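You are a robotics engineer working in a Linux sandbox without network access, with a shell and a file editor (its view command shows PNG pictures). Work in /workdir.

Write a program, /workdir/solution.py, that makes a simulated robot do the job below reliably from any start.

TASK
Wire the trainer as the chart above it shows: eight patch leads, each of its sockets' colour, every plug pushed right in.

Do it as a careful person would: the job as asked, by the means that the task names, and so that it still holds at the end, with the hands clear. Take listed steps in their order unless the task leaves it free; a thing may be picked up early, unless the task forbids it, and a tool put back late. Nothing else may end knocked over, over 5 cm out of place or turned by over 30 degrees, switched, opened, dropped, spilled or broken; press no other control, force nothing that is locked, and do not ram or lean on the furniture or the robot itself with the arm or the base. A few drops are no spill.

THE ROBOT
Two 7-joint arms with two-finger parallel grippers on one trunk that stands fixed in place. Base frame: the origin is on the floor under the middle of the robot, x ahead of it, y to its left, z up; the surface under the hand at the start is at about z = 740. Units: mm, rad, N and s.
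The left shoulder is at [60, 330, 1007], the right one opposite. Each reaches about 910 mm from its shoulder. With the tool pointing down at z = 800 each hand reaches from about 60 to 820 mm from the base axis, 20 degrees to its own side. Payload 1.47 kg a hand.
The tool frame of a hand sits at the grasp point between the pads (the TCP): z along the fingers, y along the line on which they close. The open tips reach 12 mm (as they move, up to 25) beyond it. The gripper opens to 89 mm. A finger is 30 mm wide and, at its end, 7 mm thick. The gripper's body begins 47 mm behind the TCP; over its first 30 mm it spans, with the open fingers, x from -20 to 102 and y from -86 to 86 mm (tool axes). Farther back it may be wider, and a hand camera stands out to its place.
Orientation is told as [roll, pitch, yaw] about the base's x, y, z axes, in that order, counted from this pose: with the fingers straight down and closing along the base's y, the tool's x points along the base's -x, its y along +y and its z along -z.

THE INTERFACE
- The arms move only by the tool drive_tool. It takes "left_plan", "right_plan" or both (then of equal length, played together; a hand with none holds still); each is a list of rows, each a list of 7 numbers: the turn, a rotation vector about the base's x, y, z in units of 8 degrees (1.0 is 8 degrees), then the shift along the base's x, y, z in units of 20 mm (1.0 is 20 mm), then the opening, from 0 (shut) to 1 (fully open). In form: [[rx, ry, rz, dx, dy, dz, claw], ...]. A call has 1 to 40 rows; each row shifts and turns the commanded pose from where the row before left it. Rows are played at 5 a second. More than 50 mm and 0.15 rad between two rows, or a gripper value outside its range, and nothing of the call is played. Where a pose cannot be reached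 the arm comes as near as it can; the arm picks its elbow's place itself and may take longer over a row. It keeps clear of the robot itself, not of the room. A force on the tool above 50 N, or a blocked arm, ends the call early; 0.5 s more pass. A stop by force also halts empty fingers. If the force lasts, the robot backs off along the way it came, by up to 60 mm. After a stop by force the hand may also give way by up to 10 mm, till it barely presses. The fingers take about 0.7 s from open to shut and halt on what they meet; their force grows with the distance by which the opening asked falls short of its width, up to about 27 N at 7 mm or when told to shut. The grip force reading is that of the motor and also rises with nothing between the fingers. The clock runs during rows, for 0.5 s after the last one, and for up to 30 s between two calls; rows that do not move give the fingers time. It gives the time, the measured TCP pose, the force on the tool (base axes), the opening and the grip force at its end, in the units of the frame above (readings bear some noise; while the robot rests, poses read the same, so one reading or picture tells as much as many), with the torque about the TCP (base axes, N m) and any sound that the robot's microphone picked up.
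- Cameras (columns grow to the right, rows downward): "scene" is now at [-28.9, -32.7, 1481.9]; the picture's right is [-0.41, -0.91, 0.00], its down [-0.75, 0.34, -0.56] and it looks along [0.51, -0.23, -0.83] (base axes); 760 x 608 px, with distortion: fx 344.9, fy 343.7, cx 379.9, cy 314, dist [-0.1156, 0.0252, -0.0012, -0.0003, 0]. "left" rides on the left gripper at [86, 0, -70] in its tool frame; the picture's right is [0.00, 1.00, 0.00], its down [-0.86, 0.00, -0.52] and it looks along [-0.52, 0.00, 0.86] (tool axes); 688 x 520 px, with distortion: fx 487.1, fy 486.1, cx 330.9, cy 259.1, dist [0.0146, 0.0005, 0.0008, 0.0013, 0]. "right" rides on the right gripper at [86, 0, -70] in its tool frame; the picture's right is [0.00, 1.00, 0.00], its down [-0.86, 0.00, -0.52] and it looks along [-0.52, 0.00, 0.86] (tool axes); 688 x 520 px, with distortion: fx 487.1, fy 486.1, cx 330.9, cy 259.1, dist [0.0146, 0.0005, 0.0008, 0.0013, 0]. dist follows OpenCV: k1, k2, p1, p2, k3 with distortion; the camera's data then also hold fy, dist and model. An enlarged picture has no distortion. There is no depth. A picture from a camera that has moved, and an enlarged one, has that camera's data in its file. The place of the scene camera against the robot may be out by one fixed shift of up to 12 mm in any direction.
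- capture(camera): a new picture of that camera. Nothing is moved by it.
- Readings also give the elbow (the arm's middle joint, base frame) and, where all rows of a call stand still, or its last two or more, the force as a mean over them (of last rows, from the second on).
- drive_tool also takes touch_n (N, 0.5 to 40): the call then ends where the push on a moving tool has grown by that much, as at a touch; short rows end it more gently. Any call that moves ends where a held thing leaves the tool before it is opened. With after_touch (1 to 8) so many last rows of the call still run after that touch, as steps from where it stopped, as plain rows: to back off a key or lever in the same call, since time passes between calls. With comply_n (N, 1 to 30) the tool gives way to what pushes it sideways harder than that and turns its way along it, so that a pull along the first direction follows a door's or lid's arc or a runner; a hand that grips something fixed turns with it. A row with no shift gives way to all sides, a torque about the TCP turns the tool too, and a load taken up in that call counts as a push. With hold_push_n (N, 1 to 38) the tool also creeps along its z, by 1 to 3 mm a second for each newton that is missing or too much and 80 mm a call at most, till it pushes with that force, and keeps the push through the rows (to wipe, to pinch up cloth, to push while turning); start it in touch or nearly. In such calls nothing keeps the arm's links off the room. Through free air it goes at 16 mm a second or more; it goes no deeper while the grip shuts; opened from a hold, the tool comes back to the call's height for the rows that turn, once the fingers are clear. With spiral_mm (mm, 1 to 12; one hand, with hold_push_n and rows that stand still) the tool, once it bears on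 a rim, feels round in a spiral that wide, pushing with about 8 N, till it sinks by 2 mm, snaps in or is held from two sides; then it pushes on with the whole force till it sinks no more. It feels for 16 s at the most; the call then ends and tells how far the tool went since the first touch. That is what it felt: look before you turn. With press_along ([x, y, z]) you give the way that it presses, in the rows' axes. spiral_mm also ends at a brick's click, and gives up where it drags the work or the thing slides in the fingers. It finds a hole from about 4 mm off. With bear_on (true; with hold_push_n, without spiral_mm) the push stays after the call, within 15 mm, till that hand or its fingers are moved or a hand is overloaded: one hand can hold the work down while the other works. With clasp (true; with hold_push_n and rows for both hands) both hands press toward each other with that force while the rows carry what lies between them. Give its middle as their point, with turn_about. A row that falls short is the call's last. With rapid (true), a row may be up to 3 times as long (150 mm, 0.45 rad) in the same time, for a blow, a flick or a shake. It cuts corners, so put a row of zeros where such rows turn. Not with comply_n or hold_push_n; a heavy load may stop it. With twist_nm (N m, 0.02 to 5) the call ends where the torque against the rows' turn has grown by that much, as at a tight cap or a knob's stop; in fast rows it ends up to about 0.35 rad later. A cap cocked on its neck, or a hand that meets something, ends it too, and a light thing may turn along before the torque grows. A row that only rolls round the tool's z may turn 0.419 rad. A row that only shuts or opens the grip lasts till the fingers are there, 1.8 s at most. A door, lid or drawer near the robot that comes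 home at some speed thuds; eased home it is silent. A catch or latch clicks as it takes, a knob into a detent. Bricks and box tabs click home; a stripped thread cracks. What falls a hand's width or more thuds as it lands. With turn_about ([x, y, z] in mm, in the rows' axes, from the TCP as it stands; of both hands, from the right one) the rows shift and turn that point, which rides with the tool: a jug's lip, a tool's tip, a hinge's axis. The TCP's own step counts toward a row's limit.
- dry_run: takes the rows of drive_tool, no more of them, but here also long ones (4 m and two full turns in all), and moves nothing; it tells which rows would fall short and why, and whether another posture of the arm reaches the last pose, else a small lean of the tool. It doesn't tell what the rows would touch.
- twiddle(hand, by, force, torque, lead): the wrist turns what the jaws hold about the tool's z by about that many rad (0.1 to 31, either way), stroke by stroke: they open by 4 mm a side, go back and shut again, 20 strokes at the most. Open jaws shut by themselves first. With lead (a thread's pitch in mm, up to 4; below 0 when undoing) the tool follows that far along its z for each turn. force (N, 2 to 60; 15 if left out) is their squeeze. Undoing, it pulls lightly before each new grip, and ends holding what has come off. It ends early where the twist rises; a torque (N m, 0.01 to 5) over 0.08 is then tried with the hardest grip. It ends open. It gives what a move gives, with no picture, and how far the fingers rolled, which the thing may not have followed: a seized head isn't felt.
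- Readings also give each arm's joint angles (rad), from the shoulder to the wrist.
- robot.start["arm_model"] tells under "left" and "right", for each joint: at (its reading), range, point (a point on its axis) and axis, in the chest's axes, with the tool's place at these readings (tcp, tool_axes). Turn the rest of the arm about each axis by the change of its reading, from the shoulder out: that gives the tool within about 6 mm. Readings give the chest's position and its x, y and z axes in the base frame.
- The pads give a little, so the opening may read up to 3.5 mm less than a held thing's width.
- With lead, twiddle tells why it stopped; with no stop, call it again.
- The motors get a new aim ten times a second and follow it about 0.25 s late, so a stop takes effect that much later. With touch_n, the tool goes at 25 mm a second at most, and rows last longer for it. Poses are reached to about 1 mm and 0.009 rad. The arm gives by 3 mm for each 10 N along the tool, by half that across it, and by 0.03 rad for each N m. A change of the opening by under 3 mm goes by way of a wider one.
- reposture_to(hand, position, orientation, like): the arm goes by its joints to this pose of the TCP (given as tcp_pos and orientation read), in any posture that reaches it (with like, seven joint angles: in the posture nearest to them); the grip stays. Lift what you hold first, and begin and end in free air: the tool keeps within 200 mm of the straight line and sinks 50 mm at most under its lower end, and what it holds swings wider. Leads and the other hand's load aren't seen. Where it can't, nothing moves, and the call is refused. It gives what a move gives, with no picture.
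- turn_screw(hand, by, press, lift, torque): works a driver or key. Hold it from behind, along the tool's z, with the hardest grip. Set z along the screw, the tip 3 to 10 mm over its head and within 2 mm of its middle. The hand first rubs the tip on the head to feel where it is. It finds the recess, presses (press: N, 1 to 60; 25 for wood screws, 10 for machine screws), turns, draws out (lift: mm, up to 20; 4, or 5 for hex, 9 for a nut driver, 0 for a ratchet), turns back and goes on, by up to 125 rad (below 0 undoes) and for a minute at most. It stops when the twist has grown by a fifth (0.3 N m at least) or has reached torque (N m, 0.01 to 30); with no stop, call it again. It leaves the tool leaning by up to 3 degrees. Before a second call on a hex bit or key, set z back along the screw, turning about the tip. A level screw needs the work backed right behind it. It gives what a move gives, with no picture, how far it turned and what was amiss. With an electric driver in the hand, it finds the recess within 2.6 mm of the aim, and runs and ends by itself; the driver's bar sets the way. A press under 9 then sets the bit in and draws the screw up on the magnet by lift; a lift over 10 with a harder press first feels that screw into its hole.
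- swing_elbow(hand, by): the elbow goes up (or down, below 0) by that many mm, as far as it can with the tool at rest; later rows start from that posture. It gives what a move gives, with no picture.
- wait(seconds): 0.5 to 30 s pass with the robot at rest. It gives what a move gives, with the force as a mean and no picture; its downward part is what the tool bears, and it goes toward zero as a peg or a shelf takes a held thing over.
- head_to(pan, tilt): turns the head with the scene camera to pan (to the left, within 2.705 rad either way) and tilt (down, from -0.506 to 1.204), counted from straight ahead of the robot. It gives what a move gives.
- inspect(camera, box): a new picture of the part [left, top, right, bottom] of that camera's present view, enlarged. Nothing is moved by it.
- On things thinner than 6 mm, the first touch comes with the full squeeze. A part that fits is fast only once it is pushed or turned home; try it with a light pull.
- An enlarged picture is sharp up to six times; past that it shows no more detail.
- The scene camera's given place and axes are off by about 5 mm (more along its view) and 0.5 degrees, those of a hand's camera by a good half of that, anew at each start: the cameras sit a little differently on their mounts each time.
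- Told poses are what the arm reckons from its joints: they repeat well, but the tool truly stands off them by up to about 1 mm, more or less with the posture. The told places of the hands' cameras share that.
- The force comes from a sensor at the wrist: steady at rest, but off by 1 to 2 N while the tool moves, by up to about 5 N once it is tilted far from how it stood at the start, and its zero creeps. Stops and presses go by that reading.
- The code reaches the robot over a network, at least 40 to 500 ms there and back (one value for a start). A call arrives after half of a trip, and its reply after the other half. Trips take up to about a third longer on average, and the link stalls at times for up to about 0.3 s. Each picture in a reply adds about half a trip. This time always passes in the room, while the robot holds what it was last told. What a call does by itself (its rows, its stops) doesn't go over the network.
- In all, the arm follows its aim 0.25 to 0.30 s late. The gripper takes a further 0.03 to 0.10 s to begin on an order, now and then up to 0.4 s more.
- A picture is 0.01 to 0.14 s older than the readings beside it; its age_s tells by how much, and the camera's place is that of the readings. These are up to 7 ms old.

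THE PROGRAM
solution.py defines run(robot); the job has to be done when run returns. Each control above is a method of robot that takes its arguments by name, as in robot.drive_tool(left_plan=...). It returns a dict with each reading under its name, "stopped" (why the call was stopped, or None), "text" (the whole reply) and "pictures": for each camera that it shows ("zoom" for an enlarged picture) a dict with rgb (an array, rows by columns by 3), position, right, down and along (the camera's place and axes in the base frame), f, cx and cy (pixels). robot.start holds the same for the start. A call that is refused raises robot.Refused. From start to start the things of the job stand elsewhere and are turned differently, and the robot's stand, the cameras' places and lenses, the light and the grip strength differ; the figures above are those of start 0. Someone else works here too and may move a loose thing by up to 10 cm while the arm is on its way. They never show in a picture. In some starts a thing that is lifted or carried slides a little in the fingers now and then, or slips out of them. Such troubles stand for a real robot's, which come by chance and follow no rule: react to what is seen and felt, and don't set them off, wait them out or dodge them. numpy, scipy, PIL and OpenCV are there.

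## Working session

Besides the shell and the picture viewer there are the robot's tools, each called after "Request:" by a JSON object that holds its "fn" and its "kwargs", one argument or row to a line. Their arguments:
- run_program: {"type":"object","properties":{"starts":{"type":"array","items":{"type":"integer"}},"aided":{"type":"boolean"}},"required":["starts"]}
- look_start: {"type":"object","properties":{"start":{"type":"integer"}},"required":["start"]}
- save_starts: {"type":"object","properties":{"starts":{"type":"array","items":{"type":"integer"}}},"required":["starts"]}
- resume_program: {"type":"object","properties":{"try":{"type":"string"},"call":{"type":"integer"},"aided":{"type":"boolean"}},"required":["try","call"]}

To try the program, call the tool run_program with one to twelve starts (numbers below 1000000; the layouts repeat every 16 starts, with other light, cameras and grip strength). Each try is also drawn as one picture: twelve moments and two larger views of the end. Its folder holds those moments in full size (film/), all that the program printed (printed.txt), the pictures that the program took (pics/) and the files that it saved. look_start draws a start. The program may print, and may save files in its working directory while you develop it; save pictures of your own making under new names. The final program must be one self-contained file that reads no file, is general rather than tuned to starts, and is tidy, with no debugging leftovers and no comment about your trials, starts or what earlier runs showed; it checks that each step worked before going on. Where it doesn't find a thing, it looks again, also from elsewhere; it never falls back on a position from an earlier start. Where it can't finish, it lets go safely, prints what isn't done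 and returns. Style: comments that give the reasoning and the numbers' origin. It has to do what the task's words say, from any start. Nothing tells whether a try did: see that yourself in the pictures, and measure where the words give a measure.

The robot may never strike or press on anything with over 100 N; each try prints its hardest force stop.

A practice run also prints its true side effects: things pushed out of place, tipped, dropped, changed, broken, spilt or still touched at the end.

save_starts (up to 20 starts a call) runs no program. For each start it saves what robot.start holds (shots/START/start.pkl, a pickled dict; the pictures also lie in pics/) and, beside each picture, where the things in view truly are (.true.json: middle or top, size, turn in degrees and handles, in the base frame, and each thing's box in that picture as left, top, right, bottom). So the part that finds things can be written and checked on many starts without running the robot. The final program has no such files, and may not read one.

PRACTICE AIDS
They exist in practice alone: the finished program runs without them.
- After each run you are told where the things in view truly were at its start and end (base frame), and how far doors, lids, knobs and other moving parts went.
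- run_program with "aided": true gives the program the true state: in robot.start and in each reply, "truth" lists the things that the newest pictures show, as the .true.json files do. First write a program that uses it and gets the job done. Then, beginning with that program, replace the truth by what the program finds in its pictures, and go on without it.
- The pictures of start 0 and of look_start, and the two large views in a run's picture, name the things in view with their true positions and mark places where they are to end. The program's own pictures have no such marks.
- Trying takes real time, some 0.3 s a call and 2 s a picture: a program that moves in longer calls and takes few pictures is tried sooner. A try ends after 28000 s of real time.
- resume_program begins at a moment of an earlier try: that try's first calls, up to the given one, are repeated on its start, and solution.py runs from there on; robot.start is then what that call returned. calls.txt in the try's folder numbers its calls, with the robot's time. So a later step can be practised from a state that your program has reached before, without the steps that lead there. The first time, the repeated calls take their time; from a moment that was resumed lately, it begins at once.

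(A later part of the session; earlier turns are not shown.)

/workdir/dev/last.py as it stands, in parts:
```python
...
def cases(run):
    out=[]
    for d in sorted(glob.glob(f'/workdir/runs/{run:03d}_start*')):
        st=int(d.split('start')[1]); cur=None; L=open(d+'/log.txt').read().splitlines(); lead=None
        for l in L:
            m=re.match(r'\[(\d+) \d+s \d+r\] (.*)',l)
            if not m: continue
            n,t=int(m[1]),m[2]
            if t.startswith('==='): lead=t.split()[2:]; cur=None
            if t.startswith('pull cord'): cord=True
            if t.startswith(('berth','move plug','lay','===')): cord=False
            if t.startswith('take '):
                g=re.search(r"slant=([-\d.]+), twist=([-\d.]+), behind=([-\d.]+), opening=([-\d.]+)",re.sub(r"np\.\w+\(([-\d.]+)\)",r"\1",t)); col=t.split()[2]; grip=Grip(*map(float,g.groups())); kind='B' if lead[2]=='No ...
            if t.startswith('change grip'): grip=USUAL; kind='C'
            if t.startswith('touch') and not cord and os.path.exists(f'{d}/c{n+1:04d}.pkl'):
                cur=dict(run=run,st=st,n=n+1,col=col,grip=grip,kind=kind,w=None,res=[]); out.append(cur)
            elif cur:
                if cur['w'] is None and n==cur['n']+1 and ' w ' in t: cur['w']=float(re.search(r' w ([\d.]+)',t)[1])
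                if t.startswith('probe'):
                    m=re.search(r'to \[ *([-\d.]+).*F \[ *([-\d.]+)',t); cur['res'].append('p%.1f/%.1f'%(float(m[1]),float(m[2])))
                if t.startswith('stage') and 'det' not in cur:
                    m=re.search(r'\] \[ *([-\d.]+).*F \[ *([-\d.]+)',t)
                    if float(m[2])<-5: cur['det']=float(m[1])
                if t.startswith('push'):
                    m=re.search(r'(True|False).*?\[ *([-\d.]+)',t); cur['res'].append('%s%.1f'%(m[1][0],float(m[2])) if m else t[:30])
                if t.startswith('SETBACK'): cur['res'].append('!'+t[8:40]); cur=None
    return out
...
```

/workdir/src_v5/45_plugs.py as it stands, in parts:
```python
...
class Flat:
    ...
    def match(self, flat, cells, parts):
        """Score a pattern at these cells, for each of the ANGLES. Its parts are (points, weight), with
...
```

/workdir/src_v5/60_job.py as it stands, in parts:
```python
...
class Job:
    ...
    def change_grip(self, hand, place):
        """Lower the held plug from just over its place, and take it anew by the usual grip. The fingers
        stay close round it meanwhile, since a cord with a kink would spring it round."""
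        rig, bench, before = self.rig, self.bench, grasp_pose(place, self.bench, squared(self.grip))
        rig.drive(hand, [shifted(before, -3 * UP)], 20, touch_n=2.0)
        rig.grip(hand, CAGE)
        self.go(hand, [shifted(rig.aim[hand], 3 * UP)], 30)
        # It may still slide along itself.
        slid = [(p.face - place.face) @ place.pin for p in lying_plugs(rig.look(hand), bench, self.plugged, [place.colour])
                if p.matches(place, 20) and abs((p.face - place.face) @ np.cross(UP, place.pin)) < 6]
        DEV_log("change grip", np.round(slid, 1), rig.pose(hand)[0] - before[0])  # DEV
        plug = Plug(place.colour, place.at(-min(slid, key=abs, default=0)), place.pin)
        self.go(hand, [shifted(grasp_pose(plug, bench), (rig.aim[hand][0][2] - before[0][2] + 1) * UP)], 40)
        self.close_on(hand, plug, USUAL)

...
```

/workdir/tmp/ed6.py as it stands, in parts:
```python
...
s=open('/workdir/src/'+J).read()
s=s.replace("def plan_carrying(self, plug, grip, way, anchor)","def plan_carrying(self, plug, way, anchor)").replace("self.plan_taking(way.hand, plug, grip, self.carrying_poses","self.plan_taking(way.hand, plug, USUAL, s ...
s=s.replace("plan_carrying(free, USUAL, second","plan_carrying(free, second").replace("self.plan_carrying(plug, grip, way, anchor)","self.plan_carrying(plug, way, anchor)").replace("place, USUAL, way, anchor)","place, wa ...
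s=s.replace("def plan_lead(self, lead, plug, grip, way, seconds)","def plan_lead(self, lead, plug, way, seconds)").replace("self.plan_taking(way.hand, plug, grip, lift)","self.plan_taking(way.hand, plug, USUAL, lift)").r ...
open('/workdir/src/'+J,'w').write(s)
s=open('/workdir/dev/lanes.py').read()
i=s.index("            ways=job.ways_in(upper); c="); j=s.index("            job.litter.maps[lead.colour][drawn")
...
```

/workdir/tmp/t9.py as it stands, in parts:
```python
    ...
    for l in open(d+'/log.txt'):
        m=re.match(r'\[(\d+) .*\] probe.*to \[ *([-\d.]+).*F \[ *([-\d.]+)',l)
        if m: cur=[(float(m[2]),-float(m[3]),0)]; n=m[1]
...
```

Request:
{"fn": "run_program", "kwargs": {
  "starts": [32,33,34,35,36,38,40,41,43,44,46,47]
}}

```text
start 32: the program ran to its end; ended at 1380 s after 760 calls; force stops 0; side effects: none; picture: runs/018_start32/film.png
truly, at the start (base frame, mm): red patch lead middle [367.0, 0.0, 744.0]; red plug middle [345.0, -101.0, 746.0], turned 6.0 degrees; red plug middle [383.0, -97.0, 746.0], turned 6.0 degrees; blue patch lead middle [701.0, 43.0, 743.0]; blue plug middle [629.0, -29.0, 746.0], turned -35.0 degrees; blue plug middle [660.0, -50.0, 746.0], turned -35.0 degrees; yellow patch lead middle [354.0, 91.0, 743.0]; yellow plug middle [341.0, -9.0, 746.0], turned 3.0 degrees; yellow plug middle [378.0, -7.0, 746.0], turned 3.0 degrees; yellow patch lead middle [384.0, -494.0, 743.0]; yellow plug middle [358.0, -397.0, 746.0], turned 4.0 degrees; yellow plug middle [396.0, -394.0, 746.0], turned 4.0 degrees; yellow patch lead middle [515.0, 109.0, 743.0]; yellow plug middle [469.0, 19.0, 746.0], turned -17.0 degrees; yellow plug middle [505.0, 8.0, 746.0], turned -17.0 degrees; green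 patch lead middle [330.0, -461.0, 748.0]
truly, at the end (base frame, mm): red patch lead middle [418.0, -111.0, 875.0]; red plug middle [528.0, -93.0, 867.0], turned -45.0 degrees; red plug middle [468.0, -135.0, 808.0], turned 99.0 degrees; blue patch lead middle [431.0, -142.0, 878.0]; blue plug middle [468.0, -93.0, 807.0], turned 99.0 degrees; blue plug middle [528.0, -135.0, 867.0], turned 98.0 degrees; yellow patch lead middle [435.0, -246.0, 859.0]; yellow plug middle [468.0, -177.0, 807.0], turned 99.0 degrees; yellow plug middle [528.0, -261.0, 867.0], turned 97.0 degrees; yellow patch lead middle [423.0, -248.0, 877.0]; yellow plug middle [528.0, -219.0, 868.0], turned -95.0 degrees; yellow plug middle [468.0, -303.0, 807.0], turned 114.0 degrees; yellow patch lead middle [418.0, -189.0, 868.0]; yellow plug middle [528.0, -177.0, 867.0], turned -46.0 degrees; yellow plug middle [468.0, -219.0, 807.0], turned 99.0 degrees; green patch lead middle [424.0, -339.0, 867.0]
All eight leads are in.

start 33: the program ran to its end; ended at 1596 s after 797 calls; force stops 0; side effects: none; picture: runs/018_start33/film.png
truly, at the start (base frame, mm): red patch lead middle [349.0, 257.0, 746.0]; red plug middle [290.0, 174.0, 746.0], turned -6.0 degrees; red plug middle [328.0, 171.0, 746.0], turned -6.0 degrees; blue patch lead middle [659.0, 348.0, 743.0]; blue plug middle [583.0, 281.0, 746.0], turned -38.0 degrees; blue plug middle [613.0, 258.0, 746.0], turned -38.0 degrees; yellow patch lead middle [292.0, 348.0, 743.0]; yellow plug middle [290.0, 246.0, 746.0], turned 9.0 degrees; yellow plug middle [327.0, 252.0, 746.0], turned 9.0 degrees; yellow patch lead middle [481.0, -362.0, 743.0]; yellow plug middle [459.0, -263.0, 746.0], turned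 1.0 degrees; yellow plug middle [497.0, -262.0, 746.0], turned 1.0 degrees; yellow patch lead middle [459.0, 325.0, 743.0]; yellow plug middle [458.0, 223.0, 746.0], turned 10.0 degrees; yellow plug middle [495.0, 230.0, 746.0], turned 10.0 degrees; green patch lead middle [395.0, -300.0, 743.0]
truly, at the end (base frame, mm): red patch lead middle [426.0, 139.0, 879.0]; red plug middle [528.0, 157.0, 868.0], turned -46.0 degrees; red plug middle [468.0, 115.0, 807.0], turned 99.0 degrees; blue patch lead middle [433.0, 107.0, 877.0]; blue plug middle [468.0, 157.0, 807.0], turned 99.0 degrees; blue plug middle [528.0, 115.0, 868.0], turned 87.0 degrees; yellow patch lead middle [430.0, 11.0, 866.0]; yellow plug middle [468.0, 73.0, 807.0], turned 98.0 degrees; yellow plug middle [528.0, -11.0, 868.0], turned 64.0 degrees; yellow patch lead middle [433.0, 2.0, 877.0]; yellow plug middle [468.0, -53.0, 808.0], turned 115.0 degrees; yellow plug middle [528.0, 31.0, 868.0], turned -87.0 degrees; yellow patch lead middle [426.0, 68.0, 855.0]; yellow plug middle [468.0, 31.0, 807.0], turned 98.0 degrees; yellow plug middle [528.0, 73.0, 868.0], turned 97.0 degrees; green patch lead middle [426.0, -67.0, 866.0]
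All eight leads are in.

start 34: the program ran to its end; ended at 1245 s after 693 calls; force stops 2, the hardest at 50 N; side effects: none; picture: runs/018_start34/film.png
truly, at the start (base frame, mm): red patch lead middle [355.0, 766.0, 743.0]; red plug middle [329.0, 668.0, 746.0], turned -4.0 degrees; red plug middle [367.0, 665.0, 746.0], turned -4.0 degrees; blue patch lead middle [528.0, 797.0, 743.0]; blue plug middle [531.0, 695.0, 746.0], turned 13.0 degrees; blue plug middle [569.0, 704.0, 746.0], turned 13.0 degrees; yellow patch lead middle [292.0, 680.0, 743.0]; yellow plug middle [243.0, 592.0, 746.0], turned -19.0 degrees; yellow plug middle [279.0, 579.0, 746.0], turned -19.0 degrees; yellow patch lead middle [401.0, 182.0, 747.0]; yellow plug middle [339.0, 263.0, 746.0], turned 11.0 degrees; yellow plug middle [376.0, 270.0, 746.0], turned 11.0 degrees; yellow patch lead middle [464.0, 752.0, 743.0]; yellow plug middle [444.0, 653.0, 746.0], turned -1.0 degrees; yellow plug middle [482.0, 653.0, 746.0], turned -1.0 degrees; green patch lead middle [424.0, 71.0, 743.0]
truly, at the end (base frame, mm): red patch lead middle [393.0, 566.0, 885.0]; red plug middle [418.0, 515.0, 807.0], turned 98.0 degrees; red plug middle [478.0, 557.0, 867.0], turned -166.0 degrees; blue patch lead middle [398.0, 524.0, 903.0]; blue plug middle [418.0, 557.0, 808.0], turned 99.0 degrees; blue plug middle [479.0, 515.0, 868.0], turned 97.0 degrees; yellow patch lead middle [372.0, 465.0, 857.0]; yellow plug middle [478.0, 473.0, 868.0], turned -45.0 degrees; yellow plug middle [418.0, 431.0, 807.0], turned 98.0 degrees; yellow patch lead middle [394.0, 421.0, 863.0]; yellow plug middle [418.0, 347.0, 807.0], turned 115.0 degrees; yellow plug middle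 [478.0, 431.0, 867.0], turned -115.0 degrees; yellow patch lead middle [373.0, 412.0, 860.0]; yellow plug middle [418.0, 473.0, 807.0], turned 99.0 degrees; yellow plug middle [478.0, 389.0, 867.0], turned -167.0 degrees; green patch lead middle [371.0, 328.0, 857.0]
All eight leads are in.

start 35: the program ran to its end; ended at 1991 s after 1163 calls; force stops 0; side effects: none; picture: runs/018_start35/film.png
truly, at the start (base frame, mm): red patch lead middle [504.0, 397.0, 743.0]; red plug middle [471.0, 302.0, 746.0], turned -9.0 degrees; red plug middle [508.0, 296.0, 746.0], turned -9.0 degrees; blue patch lead middle [732.0, 543.0, 743.0]; blue plug middle [698.0, 447.0, 746.0], turned -8.0 degrees; blue plug middle [736.0, 442.0, 746.0], turned -8.0 degrees; yellow patch lead middle [537.0, 496.0, 744.0]; yellow plug middle [500.0, 401.0, 746.0], turned -14.0 degrees; yellow plug middle [534.0, 395.0, 746.0], turned -10.0 degrees; yellow patch lead middle [511.0, -97.0, 743.0]; yellow plug middle [521.0, 4.0, 746.0], turned -16.0 degrees; yellow plug middle [557.0, -7.0, 746.0], turned -16.0 degrees; yellow patch lead middle [584.0, 472.0, 743.0]; yellow plug middle [602.0, 373.0, 746.0], turned 19.0 degrees; yellow plug middle [637.0, 386.0, 746.0], turned 22.0 degrees; green patch lead middle [618.0, -169.0, 743.0]
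truly, at the end (base frame, mm): red patch lead middle [569.0, 294.0, 868.0]; red plug middle [678.0, 307.0, 867.0], turned -18.0 degrees; red plug middle [618.0, 265.0, 807.0], turned 98.0 degrees; blue patch lead middle [582.0, 258.0, 879.0]; blue plug middle [618.0, 307.0, 807.0], turned 99.0 degrees; blue plug middle [678.0, 265.0, 867.0], turned 108.0 degrees; yellow patch lead middle [507.0, 183.0, 803.0]; yellow plug middle [617.0, 223.0, 809.0], turned 99.0 degrees; yellow plug middle [499.0, 249.0, 746.0], turned -29.0 degrees; yellow patch lead middle [610.0, 115.0, 890.0]; yellow plug middle [678.0, 181.0, 868.0], turned -114.0 degrees; yellow plug middle [618.0, 97.0, 808.0], turned 114.0 degrees; yellow patch lead middle [643.0, 82.0, 877.0]; yellow plug middle [618.0, 181.0, 808.0], turned 99.0 degrees; yellow plug middle [680.0, -34.0, 811.0], turned 17.0 degrees; green patch lead middle [612.0, 74.0, 837.0]
Not done: no plug in upper socket 3, upper socket 5 (counted from the left). Last trouble: a lead had to be moved first.

start 36: the program ran to its end; ended at 1896 s after 1145 calls; force stops 1, the hardest at 50 N; side effects: none; picture: runs/018_start36/film.png
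truly, at the start (base frame, mm): red patch lead middle [469.0, 352.0, 745.0]; red plug middle [443.0, 263.0, 746.0], turned -18.0 degrees; red plug middle [468.0, 250.0, 746.0], turned -21.0 degrees; blue patch lead middle [628.0, 492.0, 743.0]; blue plug middle [583.0, 401.0, 746.0], turned -16.0 degrees; blue plug middle [619.0, 391.0, 746.0], turned -16.0 degrees; yellow patch lead middle [343.0, 355.0, 743.0]; yellow plug middle [344.0, 254.0, 746.0], turned 11.0 degrees; yellow plug middle [381.0, 261.0, 746.0], turned 11.0 degrees; yellow patch lead middle [533.0, -272.0, 743.0]; yellow plug middle [504.0, -175.0, 746.0], turned 6.0 degrees; yellow plug middle [542.0, -171.0, 746.0], turned 6.0 degrees; yellow patch lead middle [414.0, 440.0, 743.0]; yellow plug middle [418.0, 339.0, 746.0], turned 13.0 degrees; yellow plug middle [455.0, 348.0, 746.0], turned 13.0 degrees; green patch lead middle [442.0, -129.0, 748.0]
truly, at the end (base frame, mm): red patch lead middle [473.0, 233.0, 871.0]; red plug middle [518.0, 215.0, 808.0], turned 99.0 degrees; red plug middle [578.0, 257.0, 867.0], turned 98.0 degrees; blue patch lead middle [482.0, 207.0, 877.0]; blue plug middle [518.0, 257.0, 808.0], turned 99.0 degrees; blue plug middle [578.0, 215.0, 867.0], turned 98.0 degrees; yellow patch lead middle [474.0, 156.0, 858.0]; yellow plug middle [578.0, 173.0, 867.0], turned -115.0 degrees; yellow plug middle [518.0, 131.0, 807.0], turned 98.0 degrees; yellow patch lead middle [522.0, 202.0, 852.0]; yellow plug middle [468.0, 196.0, 756.0], turned -122.0 degrees; yellow plug middle [578.0, 131.0, 868.0], turned 108.0 degrees; yellow patch lead middle [483.0, 111.0, 855.0]; yellow plug middle [518.0, 173.0, 808.0], turned 98.0 degrees; yellow plug middle [578.0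, 89.0, 868.0], turned 97.0 degrees; green patch lead middle [510.0, 24.0, 859.0]
Not done: no plug in lower socket 6 (counted from the left). Last trouble: the free yellow plug couldn't be taken as it lay.

start 38: the program ran to its end; ended at 1629 s after 762 calls; force stops 0; side effects: none; picture: runs/018_start38/film.png
truly, at the start (base frame, mm): red patch lead middle [412.0, 214.0, 743.0]; red plug middle [348.0, 136.0, 746.0], turned -28.0 degrees; red plug middle [382.0, 118.0, 746.0], turned -28.0 degrees; blue patch lead middle [567.0, 324.0, 743.0]; blue plug middle [541.0, 226.0, 746.0], turned -4.0 degrees; blue plug middle [579.0, 223.0, 746.0], turned -4.0 degrees; yellow patch lead middle [309.0, 367.0, 743.0]; yellow plug middle [319.0, 266.0, 746.0], turned 17.0 degrees; yellow plug middle [356.0, 277.0, 746.0], turned 16.0 degrees; yellow patch lead middle [401.0, -272.0, 745.0]; yellow plug middle [351.0, -187.0, 746.0], turned 24.0 degrees; yellow plug middle [386.0, -172.0, 746.0], turned 23.0 degrees; yellow patch lead middle [390.0, 304.0, 743.0]; yellow plug middle [362.0, 205.0, 746.0], turned 1.0 degrees; yellow plug middle [401.0, 206.0, 746.0], turned 1.0 degrees; green patch lead middle [412.0, -374.0, 744.0]
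truly, at the end (base frame, mm): red patch lead middle [418.0, 95.0, 873.0]; red plug middle [528.0, 107.0, 868.0], turned -47.0 degrees; red plug middle [468.0, 65.0, 808.0], turned 99.0 degrees; blue patch lead middle [433.0, 56.0, 876.0]; blue plug middle [468.0, 107.0, 808.0], turned 99.0 degrees; blue plug middle [528.0, 65.0, 867.0], turned 98.0 degrees; yellow patch lead middle [419.0, 15.0, 868.0]; yellow plug middle [528.0, 23.0, 867.0], turned -44.0 degrees; yellow plug middle [468.0, -19.0, 808.0], turned 98.0 degrees; yellow patch lead middle [427.0, -43.0, 861.0]; yellow plug middle [528.0, -19.0, 867.0], turned -112.0 degrees; yellow plug middle [468.0, -103.0, 807.0], turned 115.0 degrees; yellow patch lead middle [460.0, -43.0, 879.0]; yellow plug middle [468.0, 23.0, 807.0], turned 98.0 degrees; yellow plug middle [528.0, -61.0, 868.0], turned -166.0 degrees; green patch lead middle [441.0, -89.0, 867.0]
All eight leads are in.

start 40: the program ran to its end; ended at 1137 s after 621 calls; force stops 0; side effects: none; picture: runs/018_start40/film.png
truly, at the start (base frame, mm): red patch lead middle [402.0, 340.0, 743.0]; red plug middle [402.0, 238.0, 746.0], turned 10.0 degrees; red plug middle [439.0, 245.0, 746.0], turned 10.0 degrees; blue patch lead middle [602.0, 492.0, 743.0]; blue plug middle [639.0, 397.0, 746.0], turned 32.0 degrees; blue plug middle [671.0, 418.0, 746.0], turned 32.0 degrees; yellow patch lead middle [495.0, 366.0, 743.0]; yellow plug middle [490.0, 265.0, 746.0], turned 8.0 degrees; yellow plug middle [528.0, 270.0, 746.0], turned 8.0 degrees; yellow patch lead middle [570.0, -254.0, 743.0]; yellow plug middle [557.0, -154.0, 746.0], turned -4.0 degrees; yellow plug middle [595.0, -156.0, 746.0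], turned -4.0 degrees; yellow patch lead middle [533.0, 454.0, 743.0]; yellow plug middle [536.0, 353.0, 746.0], turned 13.0 degrees; yellow plug middle [573.0, 361.0, 746.0], turned 13.0 degrees; green patch lead middle [492.0, -252.0, 743.0]
truly, at the end (base frame, mm): red patch lead middle [518.0, 246.0, 870.0]; red plug middle [628.0, 257.0, 867.0], turned -45.0 degrees; red plug middle [568.0, 215.0, 808.0], turned 98.0 degrees; blue patch lead middle [533.0, 207.0, 877.0]; blue plug middle [568.0, 257.0, 807.0], turned 99.0 degrees; blue plug middle [628.0, 215.0, 867.0], turned 97.0 degrees; yellow patch lead middle [572.0, 139.0, 888.0]; yellow plug middle [568.0, 131.0, 807.0], turned 98.0 degrees; yellow plug middle [628.0, 173.0, 867.0], turned -116.0 degrees; yellow patch lead middle [536.0, 90.0, 862.0]; yellow plug middle [568.0, 47.0, 807.0], turned 114.0 degrees; yellow plug middle [628.0, 131.0, 868.0], turned 111.0 degrees; yellow patch lead middle [532.0, 112.0, 876.0]; yellow plug middle [568.0, 173.0, 808.0], turned 98.0 degrees; yellow plug middle [628.0, 89.0, 867.0], turned 97.0 degrees; green patch lead middle [524.0, 25.0, 861.0]
All eight leads are in.

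start 41: the program ran to its end; ended at 1169 s after 635 calls; force stops 0; side effects: none; picture: runs/018_start41/film.png
truly, at the start (base frame, mm): red patch lead middle [522.0, 179.0, 743.0]; red plug middle [482.0, 86.0, 746.0], turned -13.0 degrees; red plug middle [519.0, 77.0, 746.0], turned -13.0 degrees; blue patch lead middle [657.0, 310.0, 743.0]; blue plug middle [640.0, 210.0, 746.0], turned 1.0 degrees; blue plug middle [678.0, 211.0, 746.0], turned 1.0 degrees; yellow patch lead middle [499.0, 304.0, 743.0]; yellow plug middle [482.0, 204.0, 746.0], turned 1.0 degrees; yellow plug middle [520.0, 205.0, 746.0], turned 1.0 degrees; yellow patch lead middle [590.0, -414.0, 743.0]; yellow plug middle [556.0, -318.0, 746.0], turned 8.0 degrees; yellow plug middle [594.0, -313.0, 746.0], turned 8.0 degrees; yellow patch lead middle [580.0, 278.0, 743.0]; yellow plug middle [564.0, 178.0, 746.0], turned 1.0 degrees; yellow plug middle [602.0, 179.0, 746.0], turned 1.0 degrees; green patch lead middle [457.0, -317.0, 743.0]
truly, at the end (base frame, mm): red patch lead middle [521.0, 87.0, 884.0]; red plug middle [568.0, 65.0, 807.0], turned 98.0 degrees; red plug middle [628.0, 107.0, 867.0], turned 97.0 degrees; blue patch lead middle [586.0, 62.0, 868.0]; blue plug middle [568.0, 107.0, 807.0], turned 99.0 degrees; blue plug middle [628.0, 65.0, 867.0], turned 140.0 degrees; yellow patch lead middle [527.0, 22.0, 852.0]; yellow plug middle [568.0, -19.0, 807.0], turned 97.0 degrees; yellow plug middle [628.0, 23.0, 867.0], turned 98.0 degrees; yellow patch lead middle [548.0, -43.0, 847.0]; yellow plug middle [568.0, -103.0, 808.0], turned 115.0 degrees; yellow plug middle [628.0, -19.0, 868.0], turned 45.0 degrees; yellow patch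 lead middle [539.0, -37.0, 857.0]; yellow plug middle [628.0, -61.0, 867.0], turned -83.0 degrees; yellow plug middle [568.0, 23.0, 807.0], turned 99.0 degrees; green patch lead middle [537.0, -139.0, 866.0]
All eight leads are in.

start 43: the program ran to its end; ended at 1427 s after 761 calls; force stops 0; side effects: none; picture: runs/018_start43/film.png
truly, at the start (base frame, mm): red patch lead middle [522.0, 357.0, 747.0]; red plug middle [507.0, 259.0, 746.0], turned 0.0 degrees; red plug middle [545.0, 259.0, 746.0], turned 0.0 degrees; blue patch lead middle [747.0, 490.0, 743.0]; blue plug middle [752.0, 389.0, 746.0], turned 14.0 degrees; blue plug middle [789.0, 398.0, 746.0], turned 14.0 degrees; yellow patch lead middle [415.0, 408.0, 743.0]; yellow plug middle [444.0, 311.0, 746.0], turned 27.0 degrees; yellow plug middle [478.0, 328.0, 746.0], turned 27.0 degrees; yellow patch lead middle [465.0, -141.0, 748.0]; yellow plug middle [490.0, -44.0, 746.0], turned -30.0 degrees; yellow plug middle [523.0, -62.0, 746.0], turned -30.0 degrees; yellow patch lead middle [534.0, 427.0, 743.0]; yellow plug middle [556.0, 328.0, 746.0], turned 23.0 degrees; yellow plug middle [591.0, 343.0, 746.0], turned 23.0 degrees; green patch lead middle [557.0, -207.0, 743.0]
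truly, at the end (base frame, mm): red patch lead middle [568.0, 248.0, 871.0]; red plug middle [678.0, 257.0, 867.0], turned -28.0 degrees; red plug middle [618.0, 215.0, 808.0], turned 98.0 degrees; blue patch lead middle [583.0, 206.0, 876.0]; blue plug middle [618.0, 257.0, 808.0], turned 99.0 degrees; blue plug middle [678.0, 215.0, 867.0], turned 109.0 degrees; yellow patch lead middle [574.0, 174.0, 859.0]; yellow plug middle [678.0, 173.0, 868.0], turned -37.0 degrees; yellow plug middle [618.0, 131.0, 808.0], turned 98.0 degrees; yellow patch lead middle [573.0, 102.0, 850.0]; yellow plug middle [678.0, 131.0, 867.0], turned -78.0 degrees; yellow plug middle [618.0, 47.0, 807.0], turned -117.0 degrees; yellow patch lead middle [573.0, 109.0, 864.0]; yellow plug middle [678.0, 89.0, 867.0], turned -71.0 degrees; yellow plug middle [618.0, 173.0, 807.0], turned 98.0 degrees; green patch lead middle [577.0, 30.0, 860.0]
All eight leads are in.

start 44: the program ran to its end; ended at 1949 s after 1087 calls; force stops 0; side effects: none; picture: runs/018_start44/film.png
truly, at the start (base frame, mm): red patch lead middle [555.0, 348.0, 743.0]; red plug middle [535.0, 249.0, 746.0], turned -1.0 degrees; red plug middle [573.0, 249.0, 746.0], turned -1.0 degrees; blue patch lead middle [769.0, 314.0, 743.0]; blue plug middle [805.0, 220.0, 746.0], turned 32.0 degrees; blue plug middle [837.0, 239.0, 746.0], turned 32.0 degrees; yellow patch lead middle [464.0, 285.0, 743.0]; yellow plug middle [434.0, 188.0, 746.0], turned -6.0 degrees; yellow plug middle [472.0, 184.0, 746.0], turned -6.0 degrees; yellow patch lead middle [572.0, -266.0, 745.0]; yellow plug middle [542.0, -170.0, 746.0], turned 3.0 degrees; yellow plug middle [580.0, -168.0, 746.0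], turned 3.0 degrees; yellow patch lead middle [625.0, 332.0, 743.0]; yellow plug middle [625.0, 230.0, 746.0], turned 11.0 degrees; yellow plug middle [662.0, 237.0, 746.0], turned 11.0 degrees; green patch lead middle [576.0, -379.0, 743.0]
truly, at the end (base frame, mm): red patch lead middle [570.0, 146.0, 861.0]; red plug middle [678.0, 157.0, 868.0], turned -37.0 degrees; red plug middle [618.0, 115.0, 807.0], turned 99.0 degrees; blue patch lead middle [596.0, 95.0, 879.0]; blue plug middle [618.0, 157.0, 807.0], turned 98.0 degrees; blue plug middle [678.0, 115.0, 867.0], turned -111.0 degrees; yellow patch lead middle [587.0, 96.0, 854.0]; yellow plug middle [678.0, 73.0, 868.0], turned -81.0 degrees; yellow plug middle [618.0, 31.0, 808.0], turned 96.0 degrees; yellow patch lead middle [651.0, -11.0, 862.0]; yellow plug middle [618.0, -53.0, 807.0], turned 114.0 degrees; yellow plug middle [678.0, 31.0, 868.0], turned -25.0 degrees; yellow patch lead middle [554.0, -6.0, 803.0]; yellow plug middle [517.0, -77.0, 746.0], turned 28.0 degrees; yellow plug middle [618.0, 73.0, 808.0], turned 99.0 degrees; green patch lead middle [633.0, -133.0, 854.0]
Not done: no plug in upper socket 5 (counted from the left). Last trouble: the yellow plug didn't snap into socket 4.

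start 46: the program ran to its end; ended at 1850 s after 909 calls; force stops 1, the hardest at 50 N; side effects: none; picture: runs/018_start46/film.png
truly, at the start (base frame, mm): red patch lead middle [274.0, 150.0, 743.0]; red plug middle [326.0, 66.0, 746.0], turned 39.0 degrees; red plug middle [355.0, 89.0, 746.0], turned 39.0 degrees; blue patch lead middle [544.0, 298.0, 743.0]; blue plug middle [530.0, 197.0, 746.0], turned 2.0 degrees; blue plug middle [567.0, 199.0, 746.0], turned 2.0 degrees; yellow patch lead middle [289.0, 306.0, 743.0]; yellow plug middle [271.0, 206.0, 746.0], turned 1.0 degrees; yellow plug middle [309.0, 206.0, 746.0], turned 1.0 degrees; yellow patch lead middle [354.0, -367.0, 743.0]; yellow plug middle [333.0, -268.0, 746.0], turned 1.0 degrees; yellow plug middle [371.0, -267.0, 746.0], turned 1.0 degrees; yellow patch lead middle [397.0, 269.0, 743.0]; yellow plug middle [402.0, 168.0, 746.0], turned 14.0 degrees; yellow plug middle [439.0, 177.0, 746.0], turned 14.0 degrees; green patch lead middle [356.0, -443.0, 744.0]
truly, at the end (base frame, mm): red patch lead middle [369.0, 38.0, 868.0]; red plug middle [418.0, 15.0, 807.0], turned 91.0 degrees; red plug middle [478.0, 57.0, 867.0], turned 98.0 degrees; blue patch lead middle [370.0, 35.0, 878.0]; blue plug middle [478.0, 15.0, 867.0], turned -46.0 degrees; blue plug middle [418.0, 57.0, 807.0], turned 92.0 degrees; yellow patch lead middle [376.0, -77.0, 858.0]; yellow plug middle [478.0, -111.0, 867.0], turned 14.0 degrees; yellow plug middle [418.0, -27.0, 807.0], turned 92.0 degrees; yellow patch lead middle [383.0, -86.0, 856.0]; yellow plug middle [418.0, -153.0, 807.0], turned 114.0 degrees; yellow plug middle [478.0, -69.0, 867.0], turned 117.0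 degrees; yellow patch lead middle [341.0, -93.0, 837.0]; yellow plug middle [418.0, -69.0, 807.0], turned 92.0 degrees; yellow plug middle [380.0, -67.0, 764.0], turned 63.0 degrees; green patch lead middle [378.0, -170.0, 888.0]
Not done: no plug in upper socket 3 (counted from the left). Last trouble: a lead had to be moved first.

start 47: the program ran to its end; ended at 1334 s after 688 calls; force stops 0; side effects: none; picture: runs/018_start47/film.png
truly, at the start (base frame, mm): red patch lead middle [556.0, 409.0, 743.0]; red plug middle [494.0, 328.0, 746.0], turned -27.0 degrees; red plug middle [528.0, 311.0, 746.0], turned -27.0 degrees; blue patch lead middle [845.0, 514.0, 743.0]; blue plug middle [780.0, 436.0, 746.0], turned -29.0 degrees; blue plug middle [813.0, 417.0, 746.0], turned -30.0 degrees; yellow patch lead middle [501.0, 512.0, 743.0]; yellow plug middle [443.0, 429.0, 746.0], turned -24.0 degrees; yellow plug middle [477.0, 413.0, 746.0], turned -24.0 degrees; yellow patch lead middle [625.0, -190.0, 743.0]; yellow plug middle [606.0, -90.0, 746.0], turned 0.0 degrees; yellow plug middle [644.0, -90.0, 746.0], turned 0.0 degrees; yellow patch lead middle [714.0, 486.0, 743.0]; yellow plug middle [690.0, 388.0, 746.0], turned -3.0 degrees; yellow plug middle [728.0, 386.0, 746.0], turned -3.0 degrees; green patch lead middle [546.0, -224.0, 743.0]
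truly, at the end (base frame, mm): red patch lead middle [569.0, 294.0, 869.0]; red plug middle [678.0, 307.0, 868.0], turned -18.0 degrees; red plug middle [618.0, 265.0, 807.0], turned 99.0 degrees; blue patch lead middle [571.0, 285.0, 879.0]; blue plug middle [678.0, 265.0, 868.0], turned -28.0 degrees; blue plug middle [618.0, 307.0, 808.0], turned 98.0 degrees; yellow patch lead middle [575.0, 200.0, 862.0]; yellow plug middle [678.0, 223.0, 867.0], turned 32.0 degrees; yellow plug middle [618.0, 181.0, 807.0], turned 98.0 degrees; yellow patch lead middle [618.0, 122.0, 856.0]; yellow plug middle [618.0, 97.0, 807.0], turned 115.0 degrees; yellow plug middle [678.0, 181.0, 868.0], turned -105.0 degrees; yellow patch lead middle [585.0, 154.0, 867.0]; yellow plug middle [618.0, 223.0, 808.0], turned 99.0 degrees; yellow plug middle [678.0, 139.0, 867.0], turned 103.0 degrees; green patch lead middle [573.0, 71.0, 873.0]
All eight leads are in.
```

```bash
cd /workdir; cat dev/s3.sh dev/sum.sh dev/lg.sh; for s in 32 33 34 35 36 38 40 41 43 44 46 47; do echo "--- $s"; grep -E "SETBACK|===" runs/018_start$s/log.txt | sed -E 's/ [0-9]+s [0-9]+r\]/]/' | awk '/===/{l=$4" "$5" "$6; next}{print l, $0}' | cut -c1-130 | head -14; done
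```

```text
#!/bin/bash
# very compact summary: s3.sh run start
grep -E "===|SETBACK|move plug|pull cord|heard.*(pop|thud)" /workdir/runs/$(printf %03d $1)_start$2/log.txt | sed -E -e 's/^\[([0-9]+) [0-9]+s [0-9]+r\]/\1/' -e 's/=== lead ([0-9]+) ([0-9]+) None/==B\2/' -e 's/=== lead ([0-9]+) ([0-9]+) ([0-9]+)/==T\1/' -e 's/([0-9])\.[0-9]*/\1/g' -e 's/drive_tool.*heard.*(pop|thud).*/\U\1/' -e 's/reposture_to.*heard.*(pop|thud).*/\U\1/' -e 's/  */ /g' -e 's/SETBACK/!!/' -e 's/ to \[.*//' -e 's/the (left|right) hand was stopped: stopped in row [0-9]+ \((left|right) hand\): /STOP /' -e 's/the force on the tool changed by as much as was asked.*/touch/' -e "s/the free [a-z]+ plug couldn't be taken as it lay/not taken/" | cut -c1-${3:-62} | awk '{ if ($2 ~ /^==/) printf " %s@%s", substr($2,3),$1; else printf " {%s}", $0 } END {print ""}'
#!/bin/bash
# sum.sh run start [pattern]
grep -v -e "     reposture_to" -e "     drive_tool" /workdir/runs/$(printf %03d $1)_start$2/log.txt | grep -E "${3:-.}" | cut -c1-${4:-190}
#!/bin/bash
# lg.sh run start from to
awk -v a=$3 -v b=$4 '{n=substr($1,2)+0; if ($1 ~ /^\[[0-9]+$/ && n>=a && n<=b) print}' /workdir/runs/$(printf %03d $1)_start$2/log.txt | sed -e 's/\["[a-z]* joints allow[^"]*",\? \?\]\?//' -e 's/  */ /g' | cut -c1-${5:-210}
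--- 32
7 12 12 [256] SETBACK the fingers didn't close on the green lead alone
4 10 10 [445] SETBACK the fingers didn't close on the yellow lead alone
4 10 10 [476] SETBACK the fingers didn't close on the yellow lead alone
2 11 11 [525] SETBACK the free yellow plug couldn't be taken as it lay
0 9 None [583] SETBACK a lead had to be moved first
1 8 None [636] SETBACK the left hand was stopped: stopped in row 2 (left hand): the held thing left the tool; the commanded pose i
1 8 None [658] SETBACK a lead had to be moved first
1 8 None [689] SETBACK the left hand was stopped: stopped in row 4 (left hand): the arm was blocked (forearm on something outside)
--- 33
3 13 13 [295] SETBACK the yellow plug didn't snap into socket 3
3 13 13 [319] SETBACK the left hand can't be turned with the lead in it
3 13 13 [319] SETBACK the left hand can't lay its plug flat
3 13 13 [351] SETBACK the fingers didn't close on the yellow lead alone
3 13 13 [370] SETBACK the fingers didn't close on the yellow lead alone
3 13 13 [400] SETBACK the fingers didn't close on the yellow lead alone
4 10 10 [535] SETBACK the fingers didn't close on the yellow lead alone
1 8 None [691] SETBACK a lead had to be moved first
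--- 34
6 15 None [191] SETBACK a lead had to be moved first
7 12 12 [267] SETBACK the left arm was stopped: stopped (left hand): the force on the tool passed its limit at 50 N (the readings 
4 10 10 [461] SETBACK the fingers didn't close on the yellow lead alone
0 9 9 [648] SETBACK the fingers didn't close on the red lead alone
--- 35
6 15 None [170] SETBACK a lead had to be moved first
7 12 12 [325] SETBACK the fingers came down on something
4 10 10 [453] SETBACK the pin didn't go into socket 4
2 11 11 [544] SETBACK the left hand was stopped: stopped in row 8 (left hand): the force on the tool changed by as much as was ask
2 11 11 [546] SETBACK the left arm was stopped: stopped (left hand): the arm was blocked; the commanded pose is now the measured o
2 11 11 [548] SETBACK the left arm was stopped: stopped (left hand): the arm was blocked; the commanded pose is now the measured o
4 10 10 [635] SETBACK the pin didn't go into socket 4
4 10 10 [664] SETBACK the yellow plug isn't where it was
4 10 10 [680] SETBACK the yellow plug isn't where it was
4 10 10 [701] SETBACK the yellow plug isn't where it was
4 10 10 [718] SETBACK the yellow plug isn't where it was
4 10 10 [734] SETBACK the yellow plug isn't where it was
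4 10 10 [761] SETBACK the fingers didn't close on the yellow lead alone
4 10 10 [793] SETBACK the free yellow plug couldn't be taken as it lay
--- 36
6 15 None [192] SETBACK a lead had to be moved first
3 13 13 [403] SETBACK the yellow plug didn't snap into socket 3
3 13 13 [469] SETBACK the pin didn't go into socket 3
3 13 13 [490] SETBACK the fingers didn't close on the yellow lead alone
3 13 13 [527] SETBACK the fingers didn't close on the yellow lead alone
3 13 13 [564] SETBACK the fingers didn't close on the yellow lead alone
3 13 13 [584] SETBACK the fingers didn't close on the yellow lead alone
3 13 13 [654] SETBACK the yellow plug slipped out of the fingers
4 10 None [761] SETBACK the yellow plug isn't where it was
3 13 3 [900] SETBACK the free yellow plug couldn't be taken as it lay
3 13 3 [923] SETBACK the free yellow plug couldn't be taken as it lay
3 13 3 [947] SETBACK the free yellow plug couldn't be taken as it lay
3 13 3 [971] SETBACK the free yellow plug couldn't be taken as it lay
3 13 3 [991] SETBACK the free yellow plug couldn't be taken as it lay
--- 38
7 12 12 [255] SETBACK the fingers didn't close on the green lead alone
7 12 12 [341] SETBACK the pin didn't go into socket 7
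4 10 10 [543] SETBACK the yellow plug keeps sliding from between the fingers
--- 40
3 13 13 [324] SETBACK the fingers came down on something
3 13 13 [335] SETBACK the fingers came down on something
--- 41
6 15 None [169] SETBACK a lead had to be moved first
7 12 12 [259] SETBACK the right hand was stopped: stopped in row 9 (right hand): the force on the tool changed by as much as was a
--- 43
6 15 None [188] SETBACK the right hand can't be turned with the lead in it
6 15 None [221] SETBACK the green plug didn't snap into socket 15
6 15 None [243] SETBACK a lead had to be moved first
6 15 None [262] SETBACK a lead had to be moved first
4 10 10 [532] SETBACK the fingers didn't close on the yellow lead alone
1 8 None [656] SETBACK a lead had to be moved first
--- 44
5 14 14 [140] SETBACK the fingers didn't close on the green lead alone
5 14 14 [154] SETBACK the fingers came down on something
5 14 14 [174] SETBACK the free green plug couldn't be taken as it lay
3 13 13 [368] SETBACK the fingers came down on something
4 10 None [416] SETBACK the left hand can't be turned with the lead in it
4 10 10 [500] SETBACK the left hand was stopped: stopped in row 5 (left hand): the held thing left the tool; the commanded pose is
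4 10 10 [532] SETBACK the fingers came down on something
4 10 10 [593] SETBACK the yellow plug didn't snap into socket 4
4 10 10 [660] SETBACK the yellow plug didn't snap into socket 4
4 10 10 [692] SETBACK the fingers didn't close on the yellow lead alone
4 10 10 [725] SETBACK the yellow plug keeps sliding from between the fingers
4 10 10 [766] SETBACK the yellow plug keeps sliding from between the fingers
4 10 10 [785] SETBACK the left hand was stopped: stopped in row 7 (left hand): the held thing left the tool; the commanded pose is
4 10 10 [810] SETBACK the fingers didn't close on the yellow lead alone
--- 46
3 13 13 [292] SETBACK the left arm was stopped: stopped (left hand): the force on the tool passed its limit at 50 N (the readings 
2 11 11 [501] SETBACK the fingers didn't close on the yellow lead alone
2 11 11 [527] SETBACK the free yellow plug couldn't be taken as it lay
2 11 11 [548] SETBACK the free yellow plug couldn't be taken as it lay
2 11 11 [569] SETBACK the free yellow plug couldn't be taken as it lay
2 11 11 [590] SETBACK the free yellow plug couldn't be taken as it lay
2 11 11 [611] SETBACK the free yellow plug couldn't be taken as it lay
2 11 11 [632] SETBACK the free yellow plug couldn't be taken as it lay
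2 11 11 [653] SETBACK the free yellow plug couldn't be taken as it lay
2 11 11 [674] SETBACK the free yellow plug couldn't be taken as it lay
2 11 11 [695] SETBACK the free yellow plug couldn't be taken as it lay
2 11 11 [716] SETBACK the free yellow plug couldn't be taken as it lay
2 11 11 [737] SETBACK the free yellow plug couldn't be taken as it lay
1 8 None [793] SETBACK a lead had to be moved first
--- 47
7 12 12 [361] SETBACK the fingers came down on something
1 8 None [559] SETBACK a lead had to be moved first
1 8 None [571] SETBACK the fingers came down on something
1 8 None [590] SETBACK a lead had to be moved first
```

```bash
cd /workdir; cat > dev/ctx.py <<'EOF'
# ctx.py run regex [starts]: the vision lines from the last "take" up to each matching SETBACK
import sys,re,glob
run=int(sys.argv[1]); pat=sys.argv[2]
for d in sorted(glob.glob(f'/workdir/runs/{run:03d}_start*')):
    st=int(d.split('start')[1])
    if sys.argv[3:] and str(st) not in sys.argv[3:]: continue
    cur=[]
    for l in open(d+'/log.txt'):
        m=re.match(r'\[(\d+) \d+s \d+r\] (.*)',l)
        if not m: continue
        n,t=m[1],re.sub(r"np\.\w+\(([-\d.]+)\)",r"\1",m[2])
        if t.startswith('==='): lead=('B'+t.split()[3]) if t.endswith('None') else 'T'+t.split()[2]; cur=[]
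        if t.startswith('take '):
            g=re.search(r"slant=([-\d.]+), twist=([-\d.]+), behind=([-\d.]+), opening=([-\d.]+)",t); v=[float(x) for x in re.findall(r'-?\d+\.\d*',t)[:5]]
            cur=['%s(%.0f,%.0f|%.1f,%.1f) g%s'%(t.split()[1][0],v[0],v[1],v[3],v[4],'/'.join('%.0f'%float(x) for x in g.groups()))]
        if t.startswith('change grip'): cur.append('CG'+re.search(r'\[.*?\]',t)[0].replace(' ',''))
        if t.startswith('touch'): cur.append('t%.1f'%float(re.findall(r'-?\d+\.\d*',t)[2]))
        if t.startswith('at hand'): cur.append('@%s<%s>'%(n,t[8:].replace(' score','')))
        if t.startswith('follow'): cur.append('F')
        if t.startswith('probe'): cur.append('p%.1f'%float(re.search(r'to \[ *([-\d.]+)',t)[1]))
        if t.startswith('gripped'): cur.append('g'+re.sub(r' \(.*?\)','',t[8:]).replace('front ','').replace(' rear ','/'))
        if t.startswith('push'): cur.append('P'+t[5]+'%.1f'%float(re.search(r'\[ *([-\d.]+)',t)[1]))
        if t.startswith('    drive_tool') and cur and cur[-1][0] in '@t':
            w=float(re.search(r' w ([\d.]+)',t)[1])
            if w<13.5: cur.append('w%.1f'%w)
        if t.startswith('SETBACK'):
            if re.search(pat,t): print(f'{st}@{n}',lead,' '.join(cur),'!'+t[12:30])
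            cur=[]
EOF
python dev/ctx.py 18 "close on|came down|sliding"
```

```text
32@256 T7 r(-177,102|0.4,0.9) g90/0/19/26 t0.6 @241<0.1 1.0 -0 0.97> w12.7 CG[] t2.2 @251<-6.5 -1.5 -9 0.58> F t3.8 @254<1.2 1.0 -12 0.76> w0.0 !fingers didn't clo
32@445 T4 l(-170,235|-0.1,1.0) g90/0/-2/18 t0.5 @429<0.0 0.0 0 1.00> w11.9 CG[-0.4] t3.0 @439<-30.1 -3.0 12 0.64> F t3.6 @443<-1.0 -2.9 12 0.71> w1.1 !fingers didn't clo
32@476 T4 l(-214,208|-0.3,0.9) g90/0/19/26 t0.4 @458<0.6 -1.0 0 0.95> w11.9 CG[-4.6] t4.2 @468<-17.3 -0.4 -13 0.59> F t7.8 @471<-10.4 -1.9 -12 0.62> F t3.5 @474<1.0 0.9 -6 0.63> w1.6 !fingers didn't clo
33@351 T3 r(-206,100|-0.2,1.0) g90/0/19/26 t-0.3 @339<1.1 0.5 -0 0.87> w12.9 CG[] t-0.4 @349<-38.7 0.5 4 0.21> w0.0 !fingers didn't clo
33@370 T3 r(-171,-213|0.5,0.9) g90/0/0/26 t-0.6 w12.0 !fingers didn't clo
33@400 T3 r(-171,-215|-0.5,-0.9) g90/0/19/26 t-0.8 @385<0.1 -0.0 -0 0.98> w12.9 CG[1.1] t1.5 @395<-14.8 -0.4 -12 0.77> F t5.1 @398<-20.1 0.4 -21 0.54> w0.0 !fingers didn't clo
33@535 T4 l(-194,254|-0.1,1.0) g90/0/8/26 t-0.1 @520<1.3 -3.6 10 0.86> w12.3 CG[-0.8] t3.6 @530<-10.4 -1.0 -12 0.77> F t-0.0 @533<4.6 0.0 -11 0.71> w7.5 !fingers didn't clo
34@461 T4 l(-184,-100|-0.1,-1.0) g60/0/19/26 t3.9 @459<5.3 3.4 -10 0.53> w0.0 !fingers didn't clo
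34@648 T0 l(-189,-58|-0.1,-1.0) g60/0/19/26 t2.6 @646<7.7 -1.2 -11 0.51> w0.0 !fingers didn't clo
35@325 T7 r(-167,-205|-0.7,-0.7) g105/0/19/26 t0.6 w12.0 CG[-0.4] t5.2 @322<-12.0 -0.0 -6 0.61> F t7.8 @325<-4.2 1.7 -17 0.54> !fingers came down 
35@761 T4 l(-146,-24|-0.7,-0.7) g120/0/19/26 t0.2 w12.0 CG[-3.6] t0.4 @756<-12.8 6.2 -7 0.64> F t2.5 @759<-1.6 0.3 -8 0.74> w2.5 !fingers didn't clo
35@806 T4 l(-211,117|0.1,1.0) g90/0/0/26 t7.4 !fingers came down 
35@822 T4 l(-212,120|-0.1,-1.0) g90/0/0/26 !fingers came down 
36@490 T3 r(-169,-237|0.2,-1.0) g60/0/19/26 t0.7 @485<-3.7 3.7 15 0.69> F t0.3 @488<-0.4 -5.9 3 0.49> w2.7 !fingers didn't clo
36@527 T3 l(-159,-226|0.1,-1.0) g90/0/19/26 t0.4 @506<-0.0 1.0 0 1.00> w12.1 CG[] t0.5 @516<-11.2 -0.3 6 0.80> F t3.7 @519<-14.8 0.7 11 0.75> F t2.2 @522<-8.8 0.8 14 0.60> F t0.9 @525<6.3 0.7 6 0.69> w2.4 !fingers didn't clo
36@564 T3 l(-156,-211|-0.1,-1.0) g90/0/19/26 t0.4 @546<0.0 0.0 0 0.97> w12.8 CG[] t0.5 @556<-8.3 -0.6 6 0.82> F t4.0 @559<-13.6 0.9 12 0.72> F t0.5 @562<0.4 0.1 9 0.64> w10.0 !fingers didn't clo
36@584 T3 r(-182,-244|-0.1,-1.0) g60/0/19/26 t-0.0 @579<-10.9 -1.6 5 0.68> F t0.2 @582<0.0 0.0 6 0.74> w2.0 !fingers didn't clo
38@255 T7 r(-186,115|-0.1,1.0) g90/0/19/26 t1.2 @240<0.2 1.0 0 0.94> w12.0 CG[] t1.7 @250<-2.8 -0.9 -12 0.69> F t4.6 @253<0.2 -1.3 -10 0.63> w0.0 !fingers didn't clo
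38@543 T4 l(-166,-35|0.2,-1.0) g90/0/19/26 t1.8 @523<-0.2 -0.0 -0 0.95> w12.0 CG[-0.9] t1.7 @533<-7.1 0.1 -5 0.89> F t1.7 @536<-4.7 0.9 -1 0.93> F t1.8 @539<-3.6 1.0 -0 0.96> F t1.7 @542<-3.2 0.9 -0 0.96> F !yellow plug keeps 
40@324 T3 r(-133,-241|-0.6,-0.8) g105/0/19/26 t0.7 w12.0 CG[-2.1] t5.5 @318<-8.1 -0.9 -21 0.61> F t9.3 @321<-7.4 0.5 -18 0.64> F t5.6 @324<0.4 1.6 -8 0.82> !fingers came down 
40@335 T3 r(-191,-245|-0.6,-0.8) g60/0/19/26 !fingers came down 
43@532 T4 l(-200,-80|-0.1,-1.0) g90/0/19/26 t0.1 @520<0.0 0.0 0 0.96> w12.1 CG[] t0.0 @530<0.6 0.2 12 0.62> w9.9 !fingers didn't clo
44@140 T5 r(-109,-247|0.6,0.8) g90/0/0/26 t1.4 w9.6 !fingers didn't clo
44@154 T5 r(-139,-285|-0.6,-0.8) g90/0/-2/18 !fingers came down 
44@368 T3 r(-131,-169|-0.4,-0.9) g105/0/19/26 t1.3 w12.7 CG[-19.] t6.0 @365<-17.7 1.0 -15 0.68> F t7.5 @368<0.7 0.3 -10 0.73> !fingers came down 
44@532 T4 l(-198,205|-0.9,0.4) g90/0/19/26 t1.4 @513<0.0 -0.0 -0 0.99> w12.5 CG[-2.] t1.4 @523<-8.0 0.0 6 0.87> F t3.6 @526<-11.0 0.9 11 0.81> F t5.4 @529<-4.7 1.0 12 0.75> F t6.7 @532<-7.8 1.1 8 0.51> !fingers came down 
44@692 T4 l(-161,182|-0.8,0.6) g90/0/19/26 t1.3 @680<0.0 -0.1 0 0.92> w12.7 CG[-4.6] t1.5 @690<18.8 4.8 -11 0.52> w4.1 !fingers didn't clo
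44@725 T4 l(-157,205|-0.8,0.7) g90/0/19/26 t1.2 @705<-0.1 0.0 0 0.99> w12.7 CG[-6.2] t1.2 @715<-12.7 -0.9 7 0.81> F t1.3 @718<-12.1 -0.1 7 0.77> F t1.3 @721<-11.0 0.0 6 0.72> F t1.2 @724<-10.5 0.6 6 0.66> F !yellow plug keeps 
44@766 T4 l(-171,170|-0.7,0.7) g90/0/19/26 t1.2 @746<1.5 -0.0 0 0.97> w12.0 CG[] t1.2 @756<-8.2 -3.8 1 0.81> F t1.3 @759<-10.5 -3.4 3 0.79> F t1.1 @762<-11.6 -1.9 14 0.79> F t1.2 @765<-12.9 -4.3 -2 0.73> F !yellow plug keeps 
44@810 T4 l(-182,-101|0.0,-1.0) g90/0/19/26 t1.4 @798<-0.0 0.0 -0 0.98> w12.0 CG[] t3.5 @808<-39.8 5.0 6 0.35> w0.0 !fingers didn't clo
46@501 T2 l(-138,9|0.9,0.5) g90/0/0/26 t2.6 w0.0 !fingers didn't clo
47@361 T7 r(-129,-142|-0.6,-0.8) g120/0/19/26 t0.9 w12.7 CG[-1.1] t5.6 @358<-11.9 -0.8 -6 0.58> F t10.5 @361<-13.6 1.6 -7 0.53> !fingers came down 
47@571 B8 l(143,191|0.6,-0.8) g60/0/19/26 !fingers came down 
```

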